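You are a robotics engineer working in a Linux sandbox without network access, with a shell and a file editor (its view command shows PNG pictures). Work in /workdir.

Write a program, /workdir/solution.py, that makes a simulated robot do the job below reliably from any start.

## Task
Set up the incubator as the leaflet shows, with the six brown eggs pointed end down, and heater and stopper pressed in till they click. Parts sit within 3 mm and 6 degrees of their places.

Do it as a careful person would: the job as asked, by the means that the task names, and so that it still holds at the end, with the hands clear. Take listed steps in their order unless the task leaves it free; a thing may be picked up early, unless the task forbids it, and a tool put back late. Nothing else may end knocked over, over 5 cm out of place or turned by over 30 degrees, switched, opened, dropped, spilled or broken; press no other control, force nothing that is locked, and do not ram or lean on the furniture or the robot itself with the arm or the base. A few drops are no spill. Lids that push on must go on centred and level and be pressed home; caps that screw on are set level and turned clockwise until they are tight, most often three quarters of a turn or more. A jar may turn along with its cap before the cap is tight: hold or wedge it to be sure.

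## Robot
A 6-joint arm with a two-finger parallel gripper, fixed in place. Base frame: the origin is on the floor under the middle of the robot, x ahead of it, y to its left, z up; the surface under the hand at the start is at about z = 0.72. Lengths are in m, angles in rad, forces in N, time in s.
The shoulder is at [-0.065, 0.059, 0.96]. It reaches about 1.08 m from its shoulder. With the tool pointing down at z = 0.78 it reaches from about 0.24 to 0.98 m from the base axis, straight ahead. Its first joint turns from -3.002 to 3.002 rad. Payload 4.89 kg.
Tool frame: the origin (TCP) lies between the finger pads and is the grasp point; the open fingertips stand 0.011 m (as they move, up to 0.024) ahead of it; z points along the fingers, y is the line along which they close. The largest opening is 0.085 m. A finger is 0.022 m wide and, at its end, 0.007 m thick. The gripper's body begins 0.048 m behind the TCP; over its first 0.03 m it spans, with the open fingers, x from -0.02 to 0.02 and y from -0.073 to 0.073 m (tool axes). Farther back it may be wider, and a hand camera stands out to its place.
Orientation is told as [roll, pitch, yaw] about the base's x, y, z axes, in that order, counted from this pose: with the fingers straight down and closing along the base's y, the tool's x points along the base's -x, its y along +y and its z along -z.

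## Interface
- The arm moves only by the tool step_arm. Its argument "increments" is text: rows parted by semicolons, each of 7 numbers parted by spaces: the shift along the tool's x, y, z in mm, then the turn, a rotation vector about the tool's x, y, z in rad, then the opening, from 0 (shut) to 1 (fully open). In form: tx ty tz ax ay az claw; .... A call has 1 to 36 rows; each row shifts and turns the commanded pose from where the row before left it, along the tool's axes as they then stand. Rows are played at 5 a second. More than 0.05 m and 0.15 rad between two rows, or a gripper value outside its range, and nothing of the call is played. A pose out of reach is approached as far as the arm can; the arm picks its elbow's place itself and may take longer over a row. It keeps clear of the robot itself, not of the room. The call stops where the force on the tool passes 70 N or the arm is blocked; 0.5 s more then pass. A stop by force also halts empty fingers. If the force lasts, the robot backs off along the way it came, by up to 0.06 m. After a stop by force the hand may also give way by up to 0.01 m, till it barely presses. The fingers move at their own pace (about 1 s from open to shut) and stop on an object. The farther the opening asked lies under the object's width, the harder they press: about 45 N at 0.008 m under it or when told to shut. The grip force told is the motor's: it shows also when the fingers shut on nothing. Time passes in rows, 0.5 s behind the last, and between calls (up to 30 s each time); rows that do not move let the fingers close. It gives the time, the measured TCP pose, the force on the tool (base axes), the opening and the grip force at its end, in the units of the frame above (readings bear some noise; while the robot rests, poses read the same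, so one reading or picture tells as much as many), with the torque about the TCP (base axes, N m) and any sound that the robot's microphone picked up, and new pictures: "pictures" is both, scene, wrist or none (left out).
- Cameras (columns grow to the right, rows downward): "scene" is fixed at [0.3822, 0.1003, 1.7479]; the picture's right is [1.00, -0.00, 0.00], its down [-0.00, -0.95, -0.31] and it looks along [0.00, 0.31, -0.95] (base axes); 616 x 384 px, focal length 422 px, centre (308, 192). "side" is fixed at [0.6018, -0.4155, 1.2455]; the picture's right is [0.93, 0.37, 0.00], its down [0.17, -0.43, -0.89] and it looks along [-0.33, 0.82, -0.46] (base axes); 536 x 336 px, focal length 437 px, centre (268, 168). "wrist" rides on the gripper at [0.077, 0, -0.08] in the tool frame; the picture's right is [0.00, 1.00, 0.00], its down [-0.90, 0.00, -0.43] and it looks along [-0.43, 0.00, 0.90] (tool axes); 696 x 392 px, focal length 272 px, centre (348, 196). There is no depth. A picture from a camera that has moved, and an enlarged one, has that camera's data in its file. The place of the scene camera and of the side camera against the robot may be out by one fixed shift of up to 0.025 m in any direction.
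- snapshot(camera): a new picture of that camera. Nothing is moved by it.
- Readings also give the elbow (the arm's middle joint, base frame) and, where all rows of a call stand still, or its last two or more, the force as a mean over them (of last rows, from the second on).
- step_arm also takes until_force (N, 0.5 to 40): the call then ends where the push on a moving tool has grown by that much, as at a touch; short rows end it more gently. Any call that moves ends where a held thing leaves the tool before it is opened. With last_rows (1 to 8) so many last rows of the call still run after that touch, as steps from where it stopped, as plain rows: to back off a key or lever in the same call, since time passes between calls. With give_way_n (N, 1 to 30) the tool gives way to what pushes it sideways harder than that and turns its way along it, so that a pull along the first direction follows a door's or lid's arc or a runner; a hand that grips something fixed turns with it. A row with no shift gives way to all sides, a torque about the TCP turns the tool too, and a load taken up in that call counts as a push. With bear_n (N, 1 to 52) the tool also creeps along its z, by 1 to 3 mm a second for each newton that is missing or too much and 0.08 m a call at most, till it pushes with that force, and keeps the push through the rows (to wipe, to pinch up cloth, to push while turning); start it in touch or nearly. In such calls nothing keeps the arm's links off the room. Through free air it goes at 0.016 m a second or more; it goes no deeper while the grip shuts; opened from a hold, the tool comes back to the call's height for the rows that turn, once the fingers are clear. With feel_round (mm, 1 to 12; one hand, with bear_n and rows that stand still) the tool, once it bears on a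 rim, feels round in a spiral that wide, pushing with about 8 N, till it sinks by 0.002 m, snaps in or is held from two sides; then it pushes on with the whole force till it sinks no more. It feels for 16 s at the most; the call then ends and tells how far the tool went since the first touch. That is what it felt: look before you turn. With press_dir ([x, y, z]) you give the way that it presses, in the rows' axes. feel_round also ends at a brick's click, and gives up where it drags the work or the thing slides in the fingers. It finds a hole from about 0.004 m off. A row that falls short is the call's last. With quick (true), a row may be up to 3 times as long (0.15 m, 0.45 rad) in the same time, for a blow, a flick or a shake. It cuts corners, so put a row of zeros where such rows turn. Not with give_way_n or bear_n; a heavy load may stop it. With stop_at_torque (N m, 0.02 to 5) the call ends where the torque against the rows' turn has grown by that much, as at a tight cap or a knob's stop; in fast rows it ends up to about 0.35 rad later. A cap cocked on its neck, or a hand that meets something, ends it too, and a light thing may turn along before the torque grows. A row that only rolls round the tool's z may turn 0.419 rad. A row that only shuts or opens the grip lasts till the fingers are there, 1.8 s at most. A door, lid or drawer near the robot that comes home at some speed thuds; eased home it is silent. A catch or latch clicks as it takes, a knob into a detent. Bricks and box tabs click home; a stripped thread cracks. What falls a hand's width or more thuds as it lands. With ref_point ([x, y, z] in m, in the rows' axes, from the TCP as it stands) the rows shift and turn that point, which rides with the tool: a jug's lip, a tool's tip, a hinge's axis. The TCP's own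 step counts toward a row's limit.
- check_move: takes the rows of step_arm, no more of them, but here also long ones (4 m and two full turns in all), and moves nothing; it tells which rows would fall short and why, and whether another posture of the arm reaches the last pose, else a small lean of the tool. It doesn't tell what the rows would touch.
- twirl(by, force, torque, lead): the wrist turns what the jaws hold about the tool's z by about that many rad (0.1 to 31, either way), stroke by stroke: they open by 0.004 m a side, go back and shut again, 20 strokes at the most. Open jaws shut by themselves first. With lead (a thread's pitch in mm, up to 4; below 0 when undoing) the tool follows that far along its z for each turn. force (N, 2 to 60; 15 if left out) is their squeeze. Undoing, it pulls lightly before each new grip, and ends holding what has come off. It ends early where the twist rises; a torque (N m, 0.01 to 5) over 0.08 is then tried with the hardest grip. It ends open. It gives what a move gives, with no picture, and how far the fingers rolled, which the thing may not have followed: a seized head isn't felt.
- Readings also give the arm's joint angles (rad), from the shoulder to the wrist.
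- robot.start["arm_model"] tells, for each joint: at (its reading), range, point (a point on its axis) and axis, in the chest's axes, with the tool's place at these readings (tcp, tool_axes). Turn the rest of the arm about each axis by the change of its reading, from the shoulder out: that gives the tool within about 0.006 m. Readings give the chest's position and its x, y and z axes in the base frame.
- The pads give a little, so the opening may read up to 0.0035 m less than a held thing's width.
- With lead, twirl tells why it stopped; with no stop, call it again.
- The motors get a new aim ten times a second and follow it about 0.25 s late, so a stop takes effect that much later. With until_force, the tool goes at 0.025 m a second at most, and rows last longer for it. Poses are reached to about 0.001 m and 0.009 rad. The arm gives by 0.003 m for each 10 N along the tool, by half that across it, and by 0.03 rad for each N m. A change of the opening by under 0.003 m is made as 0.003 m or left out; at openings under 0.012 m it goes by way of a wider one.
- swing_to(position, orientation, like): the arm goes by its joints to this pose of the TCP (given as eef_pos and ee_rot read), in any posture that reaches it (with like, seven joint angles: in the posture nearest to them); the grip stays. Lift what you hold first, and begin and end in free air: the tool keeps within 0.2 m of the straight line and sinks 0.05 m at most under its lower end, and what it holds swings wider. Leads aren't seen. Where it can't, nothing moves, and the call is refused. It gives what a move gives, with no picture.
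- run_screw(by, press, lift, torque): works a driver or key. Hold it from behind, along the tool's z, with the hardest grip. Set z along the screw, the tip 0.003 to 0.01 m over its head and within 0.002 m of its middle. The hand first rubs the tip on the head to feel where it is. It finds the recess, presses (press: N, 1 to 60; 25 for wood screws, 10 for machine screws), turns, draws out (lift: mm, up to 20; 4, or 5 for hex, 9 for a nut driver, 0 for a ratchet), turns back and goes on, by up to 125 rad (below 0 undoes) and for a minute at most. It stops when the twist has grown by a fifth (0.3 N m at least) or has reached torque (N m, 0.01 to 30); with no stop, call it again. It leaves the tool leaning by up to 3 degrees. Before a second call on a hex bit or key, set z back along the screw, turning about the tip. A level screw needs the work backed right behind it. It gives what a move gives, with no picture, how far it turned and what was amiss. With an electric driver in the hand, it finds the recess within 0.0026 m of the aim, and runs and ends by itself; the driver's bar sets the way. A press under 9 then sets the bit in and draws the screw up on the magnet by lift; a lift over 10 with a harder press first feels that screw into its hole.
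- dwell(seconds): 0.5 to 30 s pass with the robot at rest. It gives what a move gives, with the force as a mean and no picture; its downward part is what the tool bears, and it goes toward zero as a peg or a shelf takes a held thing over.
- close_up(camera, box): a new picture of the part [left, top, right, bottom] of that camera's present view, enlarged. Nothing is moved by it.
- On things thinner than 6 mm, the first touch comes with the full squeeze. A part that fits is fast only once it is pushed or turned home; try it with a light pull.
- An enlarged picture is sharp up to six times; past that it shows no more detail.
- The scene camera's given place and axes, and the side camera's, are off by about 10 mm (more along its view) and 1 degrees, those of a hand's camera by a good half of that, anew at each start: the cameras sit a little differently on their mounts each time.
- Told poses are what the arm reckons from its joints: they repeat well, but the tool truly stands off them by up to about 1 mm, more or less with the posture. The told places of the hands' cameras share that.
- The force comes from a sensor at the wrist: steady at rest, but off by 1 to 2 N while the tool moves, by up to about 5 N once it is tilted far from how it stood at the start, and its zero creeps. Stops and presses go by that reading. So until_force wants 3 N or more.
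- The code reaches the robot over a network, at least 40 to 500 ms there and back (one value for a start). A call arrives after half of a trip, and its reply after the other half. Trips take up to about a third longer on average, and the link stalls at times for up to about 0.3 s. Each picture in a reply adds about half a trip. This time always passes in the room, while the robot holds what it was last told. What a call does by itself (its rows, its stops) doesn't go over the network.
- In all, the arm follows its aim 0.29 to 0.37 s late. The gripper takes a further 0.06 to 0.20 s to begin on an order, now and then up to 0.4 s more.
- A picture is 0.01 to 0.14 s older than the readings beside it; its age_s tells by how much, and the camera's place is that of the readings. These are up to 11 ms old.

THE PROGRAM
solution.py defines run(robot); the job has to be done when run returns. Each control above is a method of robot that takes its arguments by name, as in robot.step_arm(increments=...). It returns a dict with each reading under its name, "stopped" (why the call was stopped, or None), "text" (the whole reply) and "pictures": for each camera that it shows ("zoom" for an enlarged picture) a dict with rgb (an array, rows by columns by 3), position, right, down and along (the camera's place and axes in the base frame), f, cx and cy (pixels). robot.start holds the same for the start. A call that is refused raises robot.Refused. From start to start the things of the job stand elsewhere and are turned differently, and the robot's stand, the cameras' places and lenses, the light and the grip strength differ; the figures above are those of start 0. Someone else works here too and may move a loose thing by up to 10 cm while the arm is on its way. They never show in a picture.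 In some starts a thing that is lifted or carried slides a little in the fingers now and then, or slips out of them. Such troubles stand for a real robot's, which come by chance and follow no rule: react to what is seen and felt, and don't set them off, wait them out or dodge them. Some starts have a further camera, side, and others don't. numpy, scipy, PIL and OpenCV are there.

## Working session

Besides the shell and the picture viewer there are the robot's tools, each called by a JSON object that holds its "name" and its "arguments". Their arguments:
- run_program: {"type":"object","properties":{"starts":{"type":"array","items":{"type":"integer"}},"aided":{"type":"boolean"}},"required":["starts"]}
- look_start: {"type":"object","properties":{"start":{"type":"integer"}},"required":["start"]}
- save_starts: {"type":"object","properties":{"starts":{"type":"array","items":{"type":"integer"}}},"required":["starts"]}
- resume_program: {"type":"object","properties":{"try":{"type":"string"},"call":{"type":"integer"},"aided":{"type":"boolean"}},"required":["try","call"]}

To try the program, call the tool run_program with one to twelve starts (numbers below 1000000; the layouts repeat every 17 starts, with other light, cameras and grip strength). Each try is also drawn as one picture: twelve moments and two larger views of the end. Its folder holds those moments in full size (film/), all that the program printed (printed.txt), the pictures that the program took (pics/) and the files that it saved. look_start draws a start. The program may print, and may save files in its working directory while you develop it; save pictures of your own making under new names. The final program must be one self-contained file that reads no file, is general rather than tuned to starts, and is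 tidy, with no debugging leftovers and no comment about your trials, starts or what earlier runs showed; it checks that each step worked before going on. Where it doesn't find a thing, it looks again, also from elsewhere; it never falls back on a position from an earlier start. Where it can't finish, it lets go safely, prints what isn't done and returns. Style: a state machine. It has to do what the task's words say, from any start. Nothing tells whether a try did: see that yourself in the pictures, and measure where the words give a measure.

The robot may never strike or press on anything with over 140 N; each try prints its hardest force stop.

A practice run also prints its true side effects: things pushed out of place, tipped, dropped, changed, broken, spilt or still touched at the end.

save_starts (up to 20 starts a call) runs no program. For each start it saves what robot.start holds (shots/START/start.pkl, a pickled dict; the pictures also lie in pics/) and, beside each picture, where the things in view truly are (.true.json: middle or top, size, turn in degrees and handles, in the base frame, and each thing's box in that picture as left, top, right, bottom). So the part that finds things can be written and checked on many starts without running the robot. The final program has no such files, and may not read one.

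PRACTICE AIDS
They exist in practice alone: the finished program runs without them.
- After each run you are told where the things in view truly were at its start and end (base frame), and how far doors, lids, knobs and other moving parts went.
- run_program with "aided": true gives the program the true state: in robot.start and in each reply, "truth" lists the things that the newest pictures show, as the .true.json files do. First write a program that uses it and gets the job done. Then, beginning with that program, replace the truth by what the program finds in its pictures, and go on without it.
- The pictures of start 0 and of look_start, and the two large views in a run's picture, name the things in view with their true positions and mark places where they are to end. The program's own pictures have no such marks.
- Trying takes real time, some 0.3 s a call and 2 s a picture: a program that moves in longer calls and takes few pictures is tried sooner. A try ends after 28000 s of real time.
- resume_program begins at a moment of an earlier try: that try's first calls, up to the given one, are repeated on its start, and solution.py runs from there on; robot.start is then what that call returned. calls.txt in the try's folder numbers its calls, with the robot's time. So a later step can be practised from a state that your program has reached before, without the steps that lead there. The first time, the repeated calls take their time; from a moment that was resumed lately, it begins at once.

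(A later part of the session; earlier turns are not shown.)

View /workdir/m.png

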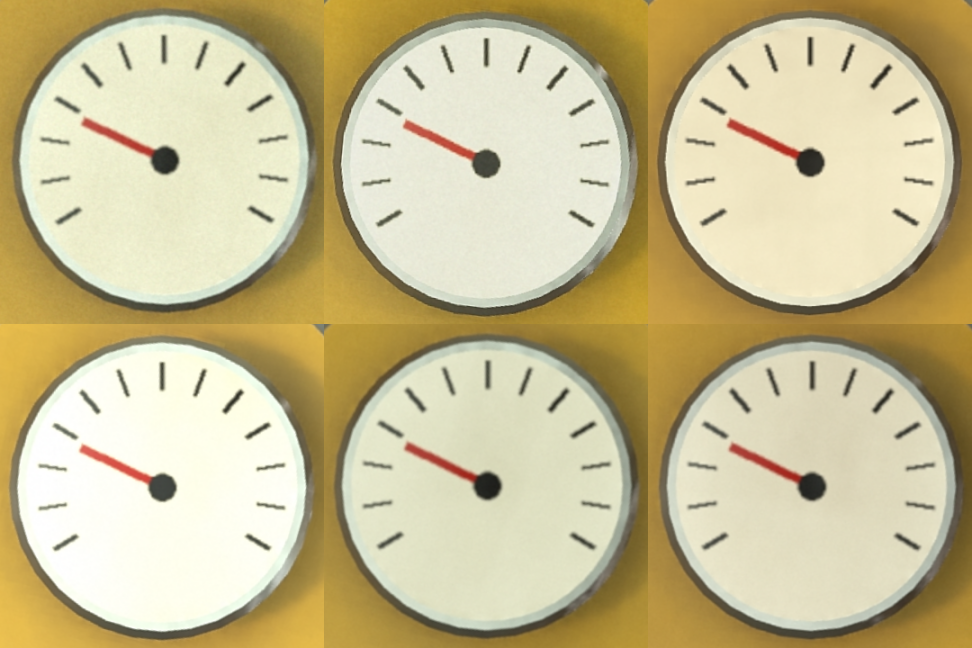

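```bash
cd /workdir && cat mk.sh && cat src/1_geometry.py src/2_parts.py
```

```text
#!/bin/sh
# mk.sh [final]
cd /workdir; cat src/[0-9]*.py > solution.py; [ "$1" = final ] || cat dev/hook.py >> solution.py; python3 -m py_compile solution.py && wc -l solution.py
"""Set up the egg incubator as its leaflet shows.

Order of work: two water pots, drive shaft, egg carrier, six eggs, dome, heater,
thermometer, filler stopper.  Each part is found by colour and outline, measured by
fitting its edges in close-ups of the hand camera, set into its seat with guarded
moves and then looked at again.

Lengths are in mm, angles in degrees and forces in N.  A pose is a 4 x 4 matrix.
"""
import re
from collections import Counter
from dataclasses import dataclass
from enum import Enum, auto
from functools import lru_cache
from itertools import islice, product

import cv2
import numpy as np
from numpy.linalg import inv, norm
from scipy.linalg import block_diag
from scipy.spatial.transform import Rotation


# --------------------------------------------------------------------------- geometry

UP = np.array([0.0, 0.0, 1.0])


def sin(degrees):
    return np.sin(np.radians(degrees))


def cos(degrees):
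    return np.cos(np.radians(degrees))


def wrap(degrees, period=360.0):
    return (degrees + period / 2) % period - period / 2


def bearing(vector):
    return np.degrees(np.arctan2(vector[1], vector[0]))


def unit(vectors):
    return vectors / (norm(vectors, axis=-1, keepdims=True) + 1e-12)


def pose(position=(0, 0, 0), rotation=np.eye(3)):
    matrix = np.eye(4)
    matrix[:3, :3], matrix[:3, 3] = rotation, position
    return matrix


def shift(x=0.0, y=0.0, z=0.0):
    return pose((x, y, z))


def turn(x=0.0, y=0.0, z=0.0):
    """The pose turned by this rotation vector."""
    return pose(rotation=cv2.Rodrigues(np.radians([float(x), y, z]))[0])


def turn_vector(matrix):
    return Rotation.from_matrix(matrix[:3, :3]).as_rotvec(degrees=True)


def swing(start, end):
    """The shortest turn that takes one direction into another."""
    axis = np.cross(start, end)
    angle = np.degrees(np.arctan2(norm(axis), np.dot(start, end)))
    return turn(*(unit(axis) * angle if norm(axis) > 1e-9 else (angle, 0, 0)))


def apply(matrix, points):
    return np.asarray(points, float) @ matrix[:3, :3].T + matrix[:3, 3]


def place(matrix):
    return matrix[:3, 3]


def yaw(matrix):
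    """The heading of a pose once its z axis is swung upright."""
    return bearing((swing(matrix[:3, 2], UP) @ matrix)[:3, 0])


def angle_between(a, b):
    return np.degrees(np.arccos(np.clip(np.dot(unit(a), unit(b)), -1, 1)))


def tilt(matrix):
    return angle_between(matrix[:3, 2], UP)


def circle(radius, z, centre=(0, 0), count=32, span=(0, 360)):
    angles = np.linspace(*span, count, endpoint=span != (0, 360))
    return np.c_[centre[0] + radius * cos(angles), centre[1] + radius * sin(angles), np.full(count, z)]


def segment(start, end, count=6, trim=0.15):
    return np.array(start) + np.linspace(trim, 1 - trim, count)[:, None] * (np.array(end) - start)


def polygon(corners, count=6, trim=0.15):
    return [segment(a, b, count, trim) for a, b in zip(corners, np.roll(corners, -1, axis=0))]


def rectangle(half_x, half_y, z, centre=(0, 0)):
    return np.array([(centre[0] + i * half_x, centre[1] + j * half_y, z)
                     for i, j in ((-1, -1), (1, -1), (1, 1), (-1, 1))], float)


def hexagon(across_flats, z):
    return circle(across_flats / 2 / cos(30), z, count=6, span=(30, 330))


def ring(outer, low, high, inner=0.0, centre=(0, 0), rounding=0.0):
    """A tube or, without an inner radius, a cylinder along z."""
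    return (*centre, inner or -outer - 1e3, outer, low, high, rounding)


def block(xs, ys, zs):
    return [sum(span) / 2 for span in (xs, ys, zs)] + [abs(span[1] - span[0]) / 2 for span in (xs, ys, zs)]


class Solid:
    """A body made of rings and blocks, for clearance, occlusion and silhouettes."""

    def __init__(self, rings=(), blocks=()):
        self.rings = np.array(rings, float).reshape(-1, 7)
        self.blocks = np.array(blocks, float).reshape(-1, 6)
        self.hulls = [self._ring_hull(*row) for row in self.rings]
        self.hulls += [np.vstack([rectangle(a, b, z + side * c, (x, y)) for side in (-1, 1)])
                       for x, y, z, a, b, c in self.blocks]
        self.corners = np.vstack(self.hulls)
        self.middle = (self.corners.min(0) + self.corners.max(0)) / 2
        self.radius = norm(self.corners - self.middle, axis=1).max()

    @staticmethod
    def _ring_hull(x, y, _inner, outer, low, high, rounding):
        arcs = (0, 30, 60, 85) if rounding else (0,)
        return np.vstack([circle(outer + rounding * cos(arc), end + side * rounding * sin(arc), (x, y), 20)
                          for end, side in ((low, -1), (high, 1)) for arc in arcs])

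    def distance(self, points):
        """Signed distance of points, given in the body's frame."""
        best = np.full(len(points), np.inf)
        if len(self.rings):
            x, y, inner, outer, low, high, rounding = self.rings.T
            rho = np.hypot(points[:, :1] - x, points[:, 1:2] - y)
            across = np.maximum(inner - rho, rho - outer)
            along = np.maximum(low - points[:, 2:], points[:, 2:] - high)
            outside = np.hypot(np.maximum(across, 0), np.maximum(along, 0))
            best = (outside + np.minimum(np.maximum(across, along), 0) - rounding).min(1)
        if len(self.blocks):
            x, y, z = (np.abs(points[:, k:k + 1] - self.blocks[:, k]) - self.blocks[:, k + 3] for k in range(3))
            outside = np.sqrt(np.maximum(x, 0) ** 2 + np.maximum(y, 0) ** 2 + np.maximum(z, 0) ** 2)
            best = np.minimum(best, (outside + np.minimum(np.maximum(np.maximum(x, y), z), 0)).min(1))
        return best


# --------------------------------------------------------------------------- the parts

LIGHTER, DARKER, ANY = 1.0, -1.0, 0.0     # how the inside of an edge differs from its outside
BLUER, YELLOWER = np.array([-1.0, 0.0, 1.0]), np.array([1.0, 0.6, -1.6])


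@dataclass(frozen=True)
class Grip:
    """The fingers close across a part's z axis at this height, their tips reaching depth beyond it."""
    width: float
    height: float
    depth: float
    squeeze: float = 8.0        # how far under the width they are told to go
    sides: tuple = ()           # headings of the tool round the axis; none given means any
    leans: tuple = (0,)

    def tool(self, side, lean):
        """The tool's pose in the part's frame; a lean above 0 brings the camera toward the part's foot."""
        return (shift(z=self.height) @ turn(z=side) @ turn(y=-lean) @ DOWN
                @ shift(z=self.depth - tip_length(self.width)))


@dataclass(eq=False)
class Part:
    """The shape and look of a kind of thing, in its own frame."""
    name: str
    solid: Solid
    colour: str
    bulges: list                # (points of a convex piece, sense): its silhouette is an edge
    creases: list = ()          # (curve, sense): edges that show from above
    seams: list = ()            # (curve, sense): edges that show from all round
    count: int = 1
    period: float = 0.0         # the turn about z that leaves it alike; 0 for a round part
    rests: tuple = (np.eye(4),)  # how it may stand or lie on the table
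    grips: tuple = ()
    hides_itself: bool = True
    tips: bool = False          # it may be found leaning
    level: float = 0.0          # the height at which its colour shows best, if not its middle
    border: float = 30.0        # how much of its footprint, from the outline in, tells it apart

    def edges(self, eye):
        curves = [(contour(points, eye), sense) for points, sense in self.bulges]
        return [*curves, *self.seams, *[(curve, sense) for curve, sense in self.creases if eye[2] > curve[0, 2] + 10]]


@dataclass(eq=False)
class Thing:
    """A part as it was last seen and, once it is seated, the thing that it sits in."""
    part: Part
    at: np.ndarray
    seated: bool = False
    host: "Thing" = None

    @property
    def middle(self):
        return apply(self.at, self.part.solid.middle)

    @property
    def body(self):
        return self.part.solid, self.at


def contour(points, eye, count=64):
    """Evenly spread points on the silhouette of a convex point set, counter-clockwise as seen."""
    local = (points - eye) @ swing(UP, unit(eye - points.mean(0)))[:3, :3]
    flat = (1000 * local[:, :2] / -local[:, 2:]).astype(np.float32)
    order = cv2.convexHull(flat, returnPoints=False).ravel()
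    order = np.r_[order, order[0]]
    run = np.r_[0, np.cumsum(norm(np.diff(flat[order], axis=0), axis=1))]
    spots = (np.arange(count) + 0.5) / count * run[-1]
    return np.stack([np.interp(spots, run, points[order, k]) for k in range(3)], 1)


def lathe(*profile):
    return np.vstack([circle(radius, z, count=48) for radius, z in profile])


def rim(outer, inner, z, centre=(0, 0), count=24):
    """The two edges of a ring's bright top."""
    return [(circle(outer, z, centre, count), LIGHTER), (circle(inner, z, centre, count), DARKER)]


def sides(corners, sense, count=6):
    return [(line, sense) for line in polygon(corners, count)]


POT_SEATS = [(-48.0, 0.0), (48.0, 0.0)]
FILLER_NECK = (30.0, -122.0)
CUPS = [(60 * cos(angle), 60 * sin(angle)) for angle in range(0, 360, 60)]
STAND_RINGS = [(x, y) for x in (-66, 0, 66) for y in (-33, 33)]
NEEDLE_BEARING = 158.0      # of the thermometer's needle in the leaflet, from the base's x axis
SHAFT_POST, SPARE_POST = (85.0, 28.0), (11.2, 10.6)
ANY_LEAN = tuple(range(-170, 181, 10))
FLAT = turn(y=90)

BASE = Part(
    "base", colour="yellow", period=360,
    solid=Solid([ring(100, 0, 12), ring(100, 0, 37, 86), ring(100, 0, 46, 96), ring(13, 0, 36, 6.5),
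                 ring(11.1, 30, 48, 8.1, FILLER_NECK)],
                [block((-55, 55), (-140, -100), (0, 39))]),
    bulges=[],
    creases=[*rim(100, 95.9, 46, count=72), (circle(85.7, 37, count=72), DARKER), (circle(13, 36.2, count=24), ANY),
             *sides(hexagon(12.5, 36.2), DARKER, 3), *rim(11.1, 8.1, 48, FILLER_NECK),
             *[edge for seat in POT_SEATS for edge in sides(rectangle(20.55, 31.55, 18.3, seat), LIGHTER)],
             *[edge for seat in POT_SEATS for edge in sides(rectangle(18, 29, 18.3, seat), DARKER)]])

POT = Part(
    "water pot", colour="blue", count=2, period=180, tips=True,
    solid=Solid(blocks=[block((-17, 17), (-28, 28), (0, 21))]),
    bulges=[(np.vstack([circle(radius, z, corner[:2], 16) for corner in rectangle(13.05, 23.95, 0)
                        for radius, z in ((3.4, 0.2), (3.9, 20.8))]), BLUER)],
    creases=sides(rectangle(15.2, 26.15, 20.95), DARKER),
    grips=(Grip(55.7, 15, 6, 3, (0, 180)), Grip(33.9, 15, 6, 3, (90, 270)),
           Grip(55.7, 17, 3.5, 3, (0, 180)), Grip(33.9, 17, 3.5, 3, (90, 270))))

SHAFT = Part(
    "drive shaft", colour="black", period=60,
    solid=Solid([ring(6, 0, 70)]),
    bulges=[(np.vstack([hexagon(9.1, 0), hexagon(11.9, 2), hexagon(11.9, 68), hexagon(9.1, 70)]), DARKER)],
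    creases=sides(hexagon(9.1, 70), LIGHTER, 4),
    rests=(shift(z=6),), level=56,
    grips=(Grip(11.9, 54, 16, 8, tuple(range(30, 360, 60))),))

CARRIER = Part(
    "egg carrier", colour="white", period=60,
    solid=Solid([ring(83, 0, 4), ring(15, 0, 40, 6.5), *[ring(21.6, 0, 20, 18.5, cup) for cup in CUPS]]),
    bulges=[],
    creases=[(circle(83, 4, count=60), LIGHTER), (circle(15, 40, count=24), LIGHTER),
             *sides(hexagon(12.25, 40), DARKER, 3), *[edge for cup in CUPS for edge in rim(21.6, 18.5, 20, cup)]],
    level=8, grips=(Grip(30, 27, 13),))

EGG = Part(
    "egg", colour="brown", count=6, tips=True,
    solid=Solid([ring(0, 22, 34, rounding=20.8)]), hides_itself=False,
    bulges=[(lathe(*[(20.76 * sin(t) * (1 - 0.12 * cos(t)), max(0, 26.65 - 28.32 * cos(t)))
                     for t in range(5, 180, 5)]), ANY)],
    rests=(np.eye(4), pose((0, 0, 16)) @ turn(y=81)),
    grips=(Grip(41.6, 30, 12, 3.5, leans=ANY_LEAN), Grip(41.6, 30, 6, 3.5, leans=ANY_LEAN)))

DOME = Part(
    "dome", colour="grey",
    solid=Solid([ring(93, 0, 63), ring(78, 0, 70), ring(55, 0, 77), ring(36, 0, 83), ring(26.2, 0, 100)]),
    hides_itself=False, bulges=[],
    creases=[(circle(radius, z, count=count), ANY) for radius, z, count in ((93, 62, 72), (26.15, 99.8, 40), (21.4, 99.8, 40))],
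    grips=(Grip(52.4, 93.5, 6.5),))

HEATER = Part(
    "heater", colour="yellow", tips=True,
    solid=Solid([ring(28, 10, 32), ring(21, 0, 10)]),
    bulges=[(lathe((28, 10), (28, 32)), ANY)],
    creases=[(circle(28, 32, count=48), LIGHTER), (circle(5, 32, count=16), DARKER)],
    grips=(Grip(56, 22, 10),))

THERMOMETER = Part(
    "thermometer", colour="white", tips=True,
    solid=Solid([ring(17, 58, 72), ring(3, 0, 58)]),
    bulges=[(lathe((16, 58), (17, 59), (17, 71), (16, 72)), ANY), (lathe((1.5, 0), (3, 4), (3, 58)), ANY)],
    creases=[(circle(16, 72), ANY)], seams=[(circle(17, 59), ANY), (circle(17, 71), ANY)],
    rests=(pose((0, 0, 17)) @ FLAT,),
    grips=(Grip(34, 65, 8, leans=ANY_LEAN),))

STOPPER = Part(
    "stopper", colour="blue", tips=True,
    solid=Solid([ring(11, 8, 21), ring(8, 0, 8)]),
    bulges=[(lathe((11, 8), (11, 20), (10, 21)), BLUER)],
    creases=[(circle(10, 21, count=24), ANY)],
    rests=(np.eye(4), pose((0, 0, 5.5)) @ turn(y=60)),
    grips=(Grip(22, 15.5, 6, leans=ANY_LEAN),))

BOARD = Part(
    "parts board", colour="pale", period=180, level=6, border=10,
    solid=Solid([ring(15, 0, 30, 7.5, SHAFT_POST), ring(13, 0, 45.5, 3.6, SPARE_POST)],
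                [block((-110, 110), (-55, 55), (0, 6))]),
    bulges=[],
    creases=[*sides(rectangle(110, 55, 6), LIGHTER, 16), (circle(15, 30, SHAFT_POST, 20), ANY),
             *rim(13, 3.6, 45.5, SPARE_POST, 16)])

STAND = Part(
    "egg stand", colour="pale", period=180, level=8, border=6,
    solid=Solid([ring(24, 0, 24, 18.5, centre) for centre in STAND_RINGS], [block((-95, 95), (-62.5, 62.5), (0, 8))]),
    bulges=[],
    creases=[*sides(rectangle(95, 62.5, 8), LIGHTER, 12),
             *[edge for centre in STAND_RINGS for edge in rim(24, 18.5, 24, centre, 20)]])

HOOP = Part("iron hoop", colour="grey", solid=Solid([ring(76.5, 0, 20, 60)]), level=20, border=15,
            bulges=[], creases=[(circle(76.5, 20), ANY), (circle(60, 20), ANY)])

LEAFLET = Part("leaflet", colour="grey", period=360, solid=Solid(blocks=[block((-210, 210), (0, 5), (0, 325))]),
               rests=(turn(x=-33),), level=2, bulges=[], creases=[(segment((-210, 0, 1), (210, 0, 1), 40, 0.02), ANY)])


@dataclass(frozen=True, eq=False)
class Step:
    """A step of the leaflet: a part goes into seats of its host, entering them by depth."""
    part: Part
    host: Part
    seats: list
    depth: float
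    short: float = 0.0          # how far above its seat it may be let go
    clicks: bool = False


STEPS = (Step(POT, BASE, [shift(*seat, 12) for seat in POT_SEATS], depth=6.5, short=2),
         Step(SHAFT, BASE, [shift(z=16)], depth=20),
         Step(CARRIER, SHAFT, [shift(z=20)], depth=50),
         Step(EGG, CARRIER, [shift(*cup, 4) for cup in CUPS], depth=16, short=4),
         Step(DOME, BASE, [shift(z=37)], depth=9),
         Step(HEATER, DOME, [shift(z=90)], depth=10, short=1, clicks=True),
         Step(THERMOMETER, HEATER, [shift(z=-26)], depth=58, short=14),
         Step(STOPPER, BASE, [shift(*FILLER_NECK, 40)], depth=8, short=3, clicks=True))
```

```bash
cd /workdir && cat src/3_hand.py src/4_vision.py
```

```text
# ------------------------------------------------------------------------ arm and hand

DOWN = turn(y=180)          # the tool's axes with the fingers straight down, at zero yaw
FULL_OPENING = 85.0
PAD_HALF_WIDTH = 11.0
FINGER_LINK = 57.15
GIVE = 0.3                  # how far the arm gives along the tool for each newton


def tip_length(opening):
    """How far the fingertips stand ahead of the TCP; the fingers move on an arc."""
    return FINGER_LINK * np.sqrt(1 - (opening / 2 / FINGER_LINK - sin(5.5)) ** 2) - 32.6


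def finger_blocks(opening):
    half, tip = opening / 2, tip_length(opening)
    elbow = 63 + 0.13 * opening
    slabs = [(11, half, half + 7, tip - 7, tip), (11, half, half + 13.5, tip - 39, tip - 7),
             (14, half, half + 22, tip - 45, tip - 39), (15, half, half + 32, tip - 55, tip - 45),
             (18, half, (half + 32 + elbow) / 2 + 3, tip - 72, tip - 55), (18, 0, elbow, -100, tip - 72)]
    return [block((-x, x), (side * near, side * far), (back, front))
            for x, near, far, back, front in slabs for side in (-1, 1)]


@lru_cache(maxsize=None)
def gripper(opening):
    """The hand as the camera on it sees it, for an opening in whole mm."""
    return Solid(blocks=finger_blocks(opening) + [block((-20, 20), (-35, 35), (-100, -48))])


@lru_cache(maxsize=None)
def gripper_skin(opening):
    """Points on the fingers, the body and the camera, in the tool's frame."""
    points = [circle(42, z, count=16) for z in range(-240, -80, 20)]
    camera = block((45, 100), (-25, 25), (-115, -72))
    for x, y, z, a, b, c in [*gripper(opening).blocks, camera]:
        pitch = 5.6 if z > -20 else 13
        axes = [np.linspace(-half, half, int(np.ceil(2 * half / pitch)) + 1) for half in (a, b, c)]
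        grid = np.stack(np.meshgrid(*axes), -1).reshape(-1, 3)
        points.append(grid[(np.abs(grid) > np.array([a, b, c]) - 1e-6).sum(1) >= (1 if z > -20 else 2)] + (x, y, z))
    return np.vstack(points)


class Arm:
    """Closed-form postures of the arm, from the model that the robot tells."""

    def __init__(self, start):
        model = start["arm_model"]
        points = 1000 * (np.array(model["point"]) + start["chest position"])
        tcp = 1000 * (np.array(model["tcp"]) + start["chest position"])
        left, roll = unit(np.array(model["axis"][1])), unit(np.array(model["axis"][6]))
        wrist = points[6] + roll * np.dot(points[5] - points[6], roll)

        def in_plane(vector):
            return norm(vector - left * np.dot(vector, left))

        self.shoulder = points[0]
        self.stretch = in_plane(points[3] - points[1]) + in_plane(points[4] - points[3])
        self.wrist_link = in_plane(wrist - points[4])
        self.wrist_offset = np.dot(wrist - points[4], left)
        self.side = np.dot(wrist - self.shoulder, left)
        self.tool_length = norm(tcp - wrist)

    def heading(self, point):
        """The first joint's angle that brings the wrist to this point."""
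        ray = (point - self.shoulder)[:2]
        return bearing(ray) - np.degrees(np.arcsin(min(1.0, self.side / norm(ray))))

    def posture(self, tool):
        """The wrist's joints, and the strain of the posture: 0 is easy, over 1 not to be had."""
        wrist = place(tool) - self.tool_length * tool[:3, 2]
        heading = self.heading(wrist)
        left = np.array([-sin(heading), cos(heading), 0])
        link = unit(np.cross(tool[:3, 2], left))
        joint = wrist - self.wrist_link * link
        span = norm(joint - self.side * left - self.shoulder)
        twist = self.lean_and_twist(tool)[1] - self.heading(place(tool))
        roll = twist + wrap(-bearing((-np.dot(link, tool[:3, 0]), np.dot(link, tool[:3, 1]))) - twist)
        strain = max(0.0, (span - self.stretch + 40) / 37, (260 - span) / 70, (abs(roll) - 110) / 57,
                     (abs(angle_between(tool[:3, 2], left) - 90) - 45) / 25)
        return np.array([wrist, joint, joint - self.wrist_offset * left]), strain

    def lean_and_twist(self, tool):
        """The tool's lean from upright and its yaw, counted so that the last joint stays in range."""
        lean = swing(-UP, tool[:3, 2])
        heading = self.heading(place(tool))
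        return turn_vector(lean), heading + wrap(bearing((inv(lean) @ tool @ DOWN)[:3, 0]) - heading)

    def line(self, start, end, step, angle=7.5):
        """Poses along the straight way from start (left out) to end."""
        (lean_0, twist_0), (lean_1, twist_1) = self.lean_and_twist(start), self.lean_and_twist(end)
        turning = np.hypot(norm(lean_1 - lean_0), twist_1 - twist_0) + 0.3 * norm(lean_1 - lean_0)
        count = int(max(1, np.ceil(norm(place(end) - place(start)) / step), np.ceil(turning / angle)))
        return [pose(place(start) + share * (place(end) - place(start)))
                @ turn(*(lean_0 + share * (lean_1 - lean_0))) @ turn(z=twist_0 + share * (twist_1 - twist_0)) @ DOWN
                for share in np.arange(1, count + 1) / count]


class Motion(Enum):
    ARRIVED = auto()
    TOUCHED = auto()
    SHORT = auto()
    LOST = auto()


class Hand:
    """Moves the tool to absolute poses and keeps its latest readings."""

    def __init__(self, robot):
        self.robot = robot
        self.arm = Arm(robot.start)
        self.sounds = []
        self._read(robot.start)
        self.aim = self.pose.copy()
        self.asked = min(FULL_OPENING, self.opening)

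    def _read(self, reply):
        rotation = Rotation.from_euler("xyz", reply["ee_rot"]).as_matrix()
        self.pose = pose(1000 * np.array(reply["eef_pos"]), rotation) @ DOWN
        self.opening = 1000 * reply["gripper_width"]
        self.squeeze = reply["finger_force"]
        self.force = np.array(reply["force"])
        self.sounds += re.findall("snap|click|pop|thud", str(reply.get("heard", "")))

    def _rows(self, poses):
        rows = []
        for before, after in zip([self.aim, *poses], poses):
            step = inv(before) @ after
            numbers = [*place(step), *np.radians(turn_vector(step)), self.asked / FULL_OPENING]
            rows.append(" ".join(f"{number:.5f}" for number in numbers))
        return "; ".join(rows)

    def follow(self, poses, **options):
        """Play one row for each pose."""
        for first in range(0, len(poses), 36):
            batch = poses[first:first + 36]
            reply = self.robot.step_arm(increments=self._rows(batch), **options)
            self._read(reply)
            if reply["stopped"] or "out of reach" in reply["text"]:
                self.aim = self.pose.copy()
                why = reply["stopped"] or ""
                return Motion.TOUCHED if "force" in why or "blocked" in why else Motion.LOST if why else Motion.SHORT
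            self.aim = batch[-1].copy()
            if norm(self.force) < 6:
                self._trim_aim()
        return Motion.ARRIVED

    def _trim_aim(self):
        """Keep the reckoned aim within the motors' resolution of the measured pose."""
        offset = np.clip(place(self.aim) - place(self.pose), -0.7, 0.7)
        angles = np.clip(turn_vector(self.aim @ inv(self.pose)), -0.33, 0.33)
        self.aim = pose(place(self.pose) + offset, (turn(*angles) @ self.pose)[:3, :3])

    def path(self, stops, step, angle=7.5):
        return [p for start, end in zip([self.aim, *stops], stops) for p in self.arm.line(start, end, step, angle)]

    def move(self, *stops, step=45.0, **options):
        return self.follow(self.path(stops, step), **options)

    def can_reach(self, *stops):
        poses = self.path(stops, 150, 30)[:36]
        try:
            return "every row is in reach" in self.robot.check_move(increments=self._rows(poses))["text"]
        except self.robot.Refused:
            return False

    def centre(self, goal, point=(0, 0, 0), tolerance=0.6):
        """Go to a nearby pose and take out what is left of the error at a point that rides with the tool."""
        motion = self.move(goal, step=10)
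        for _ in range(2):
            error = apply(goal, point) - apply(self.pose, point)
            if motion is not Motion.ARRIVED or norm(error[:2]) < tolerance:
                break
            motion = self.follow([pose(0.8 * error) @ self.aim])
        return motion

    def grip(self, opening):
        self.asked = float(np.clip(opening, 0, FULL_OPENING))
        return self.follow([self.aim] * 3)

    def bear(self, force):
        """Push along the tool with this force, and keep the push."""
        self._read(self.robot.step_arm(increments=self._rows([self.aim] * 8), bear_n=force))
        self.aim = self.pose @ shift(z=GIVE * np.dot(self.force, -self.pose[:3, 2]))


# ---------------------------------------------------------------------------- pictures

class View:
    """One picture.  Its camera stands at frame @ mount; hand lists the bodies that ride with it."""

    def __init__(self, picture, frame, mount=np.eye(4), hand=()):
        self.rgb = np.asarray(picture["rgb"], np.float32)
        self.smooth = cv2.GaussianBlur(self.rgb, (0, 0), 0.9)
        self.size = np.array(self.rgb.shape[1::-1])
        self.focal = picture["f"]
        self.centre = np.array([picture["cx"], picture["cy"]]) - 0.5
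        self.frame, self.camera, self.hand = frame, frame @ mount, hand

    @property
    def eye(self):
        return place(self.camera)

    def project(self, points):
        local = (points - self.eye) @ self.camera[:3, :3]
        return self.centre + self.focal * local[..., :2] / np.maximum(local[..., 2:], 1.0)

    def scale(self, point):
        """Pixels for each mm at this point."""
        return self.focal / max(1.0, np.dot(point - self.eye, self.camera[:3, 2]))

    def shows(self, pixels, margin=2):
        return ((pixels > margin) & (pixels < self.size - 1 - margin)).all(-1)

    def sample(self, image, pixels):
        pixels = pixels.astype(np.float32)
        return cv2.remap(image, pixels[..., 0], pixels[..., 1], cv2.INTER_LINEAR, borderMode=cv2.BORDER_REPLICATE)


def told_frame(picture):
    axes = np.array([picture["right"], picture["down"], picture["along"]]).T
    return pose(1000 * np.array(picture["position"]), Rotation.from_matrix(axes).as_matrix())


class Eye:
    """The camera on the hand.  Its mount is counted from the TCP, along the camera's told axes."""

    def __init__(self, robot, hand):
        self.robot, self.hand = robot, hand
        self.lens = robot.start["pictures"]["wrist"]
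        told = told_frame(self.lens)
        self.axes = pose(rotation=(inv(hand.pose) @ told)[:3, :3])
        self.mount = pose((place(told) - place(hand.pose)) @ told[:3, :3])

    @property
    def on_tool(self):
        return self.axes @ self.mount

    def view(self, picture):
        frame = pose(place(self.hand.pose), told_frame(picture)[:3, :3])
        return View(picture, frame, self.mount, [(gripper(round(self.hand.opening)), self.hand.pose)])

    def snapshot(self):
        return self.view(self.robot.snapshot(camera="wrist")["pictures"]["wrist"])

    def close_up(self, points):
        """An enlarged picture that just holds these points."""
        size = np.array(np.shape(self.lens["rgb"])[1::-1])
        local = apply(inv(self.hand.pose @ self.on_tool), points)
        pixels = np.clip(size / 2 + self.lens["f"] * local[:, :2] / np.maximum(local[:, 2:], 1.0), 0, size)
        half = size / 2 * np.clip((np.ptp(pixels, axis=0) / size).max(), 1 / 6, 0.99)
        middle = np.clip((pixels.min(0) + pixels.max(0)) / 2, half, size - half)
        box = [int(value) for value in (*(middle - half), *(middle + half))]
        return self.view(self.robot.close_up(camera="wrist", box=box)["pictures"]["zoom"])

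    def looking_at(self, point, distance, heading, slant=0.0, lean=0.0):
        """The tool's pose, leaning forward by lean, from which the camera sees a point slant from the vertical."""
        rotation = turn(z=heading) @ turn(y=-lean) @ DOWN
        ray = np.array([sin(slant) * cos(heading), sin(slant) * sin(heading), -cos(slant)])
        return pose(point - distance * ray - apply(rotation, place(self.on_tool))) @ rotation


# ------------------------------------------------------------------------ edge fitting

def in_sight(points, eye, own, others):
    """Which points the eye sees past their own body and other bodies, each a (solid, pose) pair."""
    rays = unit(eye - points)
    clear = np.ones(len(points), bool)
    for (solid, at), margin in [(body, -0.4) for body in own] + [(body, 1.0) for body in others]:
        start, way = apply(inv(at), points), rays @ at[:3, :3]
        along = np.maximum(((solid.middle - start) * way).sum(1), 0)
        near = np.flatnonzero(clear & (norm(start + along[:, None] * way - solid.middle, axis=1) < solid.radius + 2))
        run = np.maximum(along[near] - solid.radius - 2, 1.5)
        for _ in range(24):
            if not len(near):
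                break
            distance = solid.distance(start[near] + run[:, None] * way[near])
            clear[near[distance < margin]] = False
            run = run + np.maximum(distance, 1.5)
            alive = (distance >= margin) & (run < along[near] + solid.radius)
            near, run = near[alive], run[alive]
    return clear


class Trace:
    """A part's visible edge points in one view, and the edges of the picture that go with them."""

    def __init__(self, part, at, view, others):
        self.view = view
        curves = part.edges(apply(inv(at), view.eye))
        points = np.vstack([curve for curve, _ in curves])
        tangents = np.vstack([np.gradient(curve, axis=0) for curve, _ in curves])
        senses = np.vstack([np.broadcast_to(sense, curve.shape) for curve, sense in curves])
        world = apply(at, points)
        keep = view.shows(view.project(world))
        own = [(part.solid, at)] if part.hides_itself else []
        keep[keep] = in_sight(world[keep], view.eye, own, [*others, *view.hand])
        self.share_seen = keep.mean()
        self.points, self.tangents, self.senses = points[keep], tangents[keep], senses[keep]
        self.scale = view.scale(apply(at, part.solid.middle))

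    def strengths(self, at, span):
        """The strength of fitting edges along each point's normal, up to span pixels either way."""
        self.pixels = self.view.project(apply(at, self.points))
        along = unit(self.view.project(apply(at, self.points + 0.01 * self.tangents)) - self.pixels)
        self.normals = np.c_[along[:, 1], -along[:, 0]]
        offsets = np.arange(-span - 8, span + 9)
        across = self.pixels[:, None] + offsets[:, None] * self.normals[:, None]
        sideways = along[:, None] * np.clip(0.5 * self.scale, 0.8, 3)
        colours = sum(self.view.sample(self.view.smooth, across + side * sideways) for side in (-1, 0, 1)) / 3
        slope = colours[:, 2:] - colours[:, :-2]
        change, shading = slope[:, 6:-6], (slope[:, :-12] + slope[:, 12:]) / 2
        strength = np.minimum(norm(change, axis=2), 1.5 * norm(change - shading, axis=2)) / (colours[:, 7:-7].mean(2) + 40)
        return np.where((change * self.senses[:, None]).sum(2) < 0, 0, strength), offsets[7:-7]

    def slide(self, at, reach):
        """The shift in pixels, of up to reach mm, that lays the whole outline best on edges."""
        span = int(np.ceil(reach * self.scale))
        strength, offsets = self.strengths(at, int(1.42 * span) + 1)
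        strength = cv2.blur(np.sqrt(np.clip(strength - 0.02, 0, 0.2)).astype(np.float32), (3, 1))
        steps = np.linspace(-span, span, min(2 * span + 1, 41))
        shifts = np.stack(np.meshgrid(steps, steps), -1).reshape(-1, 2)
        columns = np.rint(self.normals @ shifts.T - offsets[0]).astype(int)
        score = np.take_along_axis(strength, columns, 1).mean(0)
        return shifts[np.argmax(score * (1 - 0.1 * (shifts ** 2).sum(1) / span ** 2))]

    def match(self, at, reach, slide=np.zeros(2)):
        """Pair each point with the most likely edge within reach mm."""
        spread = max(1.5, reach * self.scale)
        strength, offsets = self.strengths(at, int(np.ceil(spread + norm(slide))))
        before, middle, after = strength[:, :-2], strength[:, 1:-1], strength[:, 2:]
        miss = (offsets[1:-1] - (self.normals @ slide)[:, None]) / spread
        peaks = (middle >= after) & (middle > before) & (middle > 0.03) & (np.abs(miss) <= 1.3)
        score = peaks * np.sqrt(middle) * np.exp(-miss ** 2)
        rows, best = np.arange(len(score)), score.argmax(1)
        a, b, c = before[rows, best], middle[rows, best], after[rows, best]
        offset = offsets[1:-1][best] + np.clip(0.5 * (a - c) / np.minimum(a - 2 * b + c, -1e-9), -0.5, 0.5)
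        self.targets = self.pixels + offset[:, None] * self.normals
        self.weights = peaks[rows, best] * np.minimum(1, b / 0.1)

    def misses(self, world):
        """How far the points lie off their edges, in mm, and the gradient of that."""
        view, axes = self.view, self.view.camera[:3, :3]
        local = (world - view.eye) @ axes
        miss = ((view.project(world) - self.targets) * self.normals).sum(1)
        slope = np.c_[self.normals, -(self.normals * local[:, :2]).sum(1) / local[:, 2]] * view.focal / local[:, 2:]
        return miss / self.scale, slope @ axes.T / self.scale


@dataclass
class Fit:
    """A measured pose, the share of the part's visible edges that bear it out, and the share that was visible."""
    at: np.ndarray
    support: float = 0.0
    seen: float = 0.0
    mount: np.ndarray = None


def leeway(shifts, turns, axes=np.eye(3)):
    """The weights of a belief that a pose is out by about so much along and about some axes."""
    return block_diag(*[axes @ np.diag(np.square(1 / spreads)) @ axes.T
                        for spreads in (np.array(shifts, float), np.radians(turns))])


FAIR_SUPPORT, GOOD_SUPPORT = 0.42, 0.55
STANDING_STILL = leeway((2, 2, 0.2), (0.02, 0.02, 0.5))
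ROCKING = leeway((2, 2, 0.2), (1.5, 1.5, 1.5))
RESTING = leeway((6, 6, 2), (0.02, 0.02, 8))
LEANING = leeway((6, 6, 3), (6, 6, 8))


def fit_edges(part, guess, views, belief, reach=4.0, others=(), mount=None):
    """Refine a part's pose on the edges that lie within reach of it in some views.

    With mount, the mount of the hand's camera is refined along with it.  Each view is
    also let shift a little, as the arm stands slightly off its told poses.
    """
    belief = block_diag(belief, np.eye(3 * len(views)) / 0.25 ** 2)
    if mount is not None:
        belief = block_diag(belief, leeway((10, 10, 10), (2, 2, 2)))
        for view in views:
            view.camera = view.frame @ mount
    state, at = np.zeros(len(belief)), guess
    pivot = apply(guess, part.solid.middle)
    for stage, window in enumerate((max(1.0, 0.35 * reach), max(1.0, 0.2 * reach), 0.8, 0.5, 0.4)):
        drifts = state[6:6 + 3 * len(views)].reshape(-1, 3)
        if stage in (0, 1, 3):
            traces = [Trace(part, at, view, others) for view in views]
        live = [(k, trace) for k, trace in enumerate(traces) if len(trace.points) >= 8]
        if not live:
            return Fit(guess, mount=mount)
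        for k, trace in live:
            drifted = pose(drifts[k]) @ at
            trace.match(drifted, window, trace.slide(drifted, reach) if stage == 0 else np.zeros(2))
        for softness in ((8, 3, 1, 0.5) if stage == 0 else (0.6, 0.3, 0.3)):
            normal, gradient = belief.copy(), belief @ state
            for k, trace in live:
                world = apply(at, trace.points)
                miss, slope = trace.misses(world + state[6 + 3 * k:9 + 3 * k])
                rows = np.zeros((len(world), len(state)))
                rows[:, :3] = rows[:, 6 + 3 * k:9 + 3 * k] = slope
                rows[:, 3:6] = np.cross(world - pivot - state[:3], slope)
                if mount is not None:
                    axes = trace.view.camera[:3, :3]
                    rows[:, -6:] = -np.c_[slope @ axes, np.cross(world - trace.view.eye, slope) @ axes]
                soft = max(softness * window, 0.5 / trace.scale)
                weight = trace.weights / (1 + (miss / soft) ** 2) / (0.2 ** 2 + trace.scale ** -2 / 2)
                normal += rows.T @ (rows * weight[:, None])
                gradient += rows.T @ (miss * weight)
            state = state - np.linalg.solve(normal, gradient)
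            at = pose(pivot + state[:3]) @ turn(*np.degrees(state[3:6])) @ pose(-pivot) @ guess
            if mount is not None:
                refined = mount @ pose(state[-6:-3]) @ turn(*np.degrees(state[-3:]))
                for view in views:
                    view.camera = view.frame @ refined
    hits = []
    for k, trace in live:
        miss, _ = trace.misses(apply(at, trace.points) + state[6 + 3 * k:9 + 3 * k])
        hits.append((trace.weights > 0) & (np.abs(miss) < max(0.35, 0.8 / trace.scale)))
    return Fit(at, np.concatenate(hits).mean(), np.mean([trace.share_seen for trace in traces]),
               None if mount is None else refined)


def best_of(fits):
    return max(fits, key=lambda fit: fit.support)


OPEN_TURNS = {BASE: range(0, 360, 6), CARRIER: range(0, 60, 10), SHAFT: (0, 20, 40), BOARD: (0, 180)}


def variants(part, guess):
    """The poses that a footprint leaves open."""
    if tilt(guess) < 45:
        return [guess @ turn(z=angle) for angle in OPEN_TURNS.get(part, (0,))]
    middle = pose(apply(guess, part.solid.middle))
    return [guess, guess @ shift(z=-7), guess @ shift(z=7), middle @ turn(z=180) @ inv(middle) @ guess]


def rested(part, at):
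    """The pose turned about its middle into the nearest way of resting."""
    rest = min(part.rests, key=lambda rest: abs(tilt(rest) - tilt(at)))
    heading = bearing(at[:3, 2]) - bearing(rest[:3, 2])
    middle = pose(apply(at, part.solid.middle))
    return middle @ swing(at[:3, 2], (turn(z=heading) @ rest)[:3, 2]) @ inv(middle) @ at


def settle(part, guesses, views, reach, others=(), leaning=()):
    """The best fit of a part that rests as in one of the guesses or, if that is clearly better, that leans."""
    fit = best_of(fit_edges(part, guess, views, RESTING, reach, others) for guess in guesses)
    fit = best_of([fit, fit_edges(part, fit.at, views, RESTING, reach / 2, others)])
    if leaning and fit.support < 0.93:
        other = best_of(fit_edges(part, guess, views, LEANING, reach, others) for guess in (fit.at, *leaning))
        other = best_of([other, fit_edges(part, other.at, views, LEANING, reach / 2, others)])
        if other.support > fit.support + 0.08:
            return other
    return fit
```

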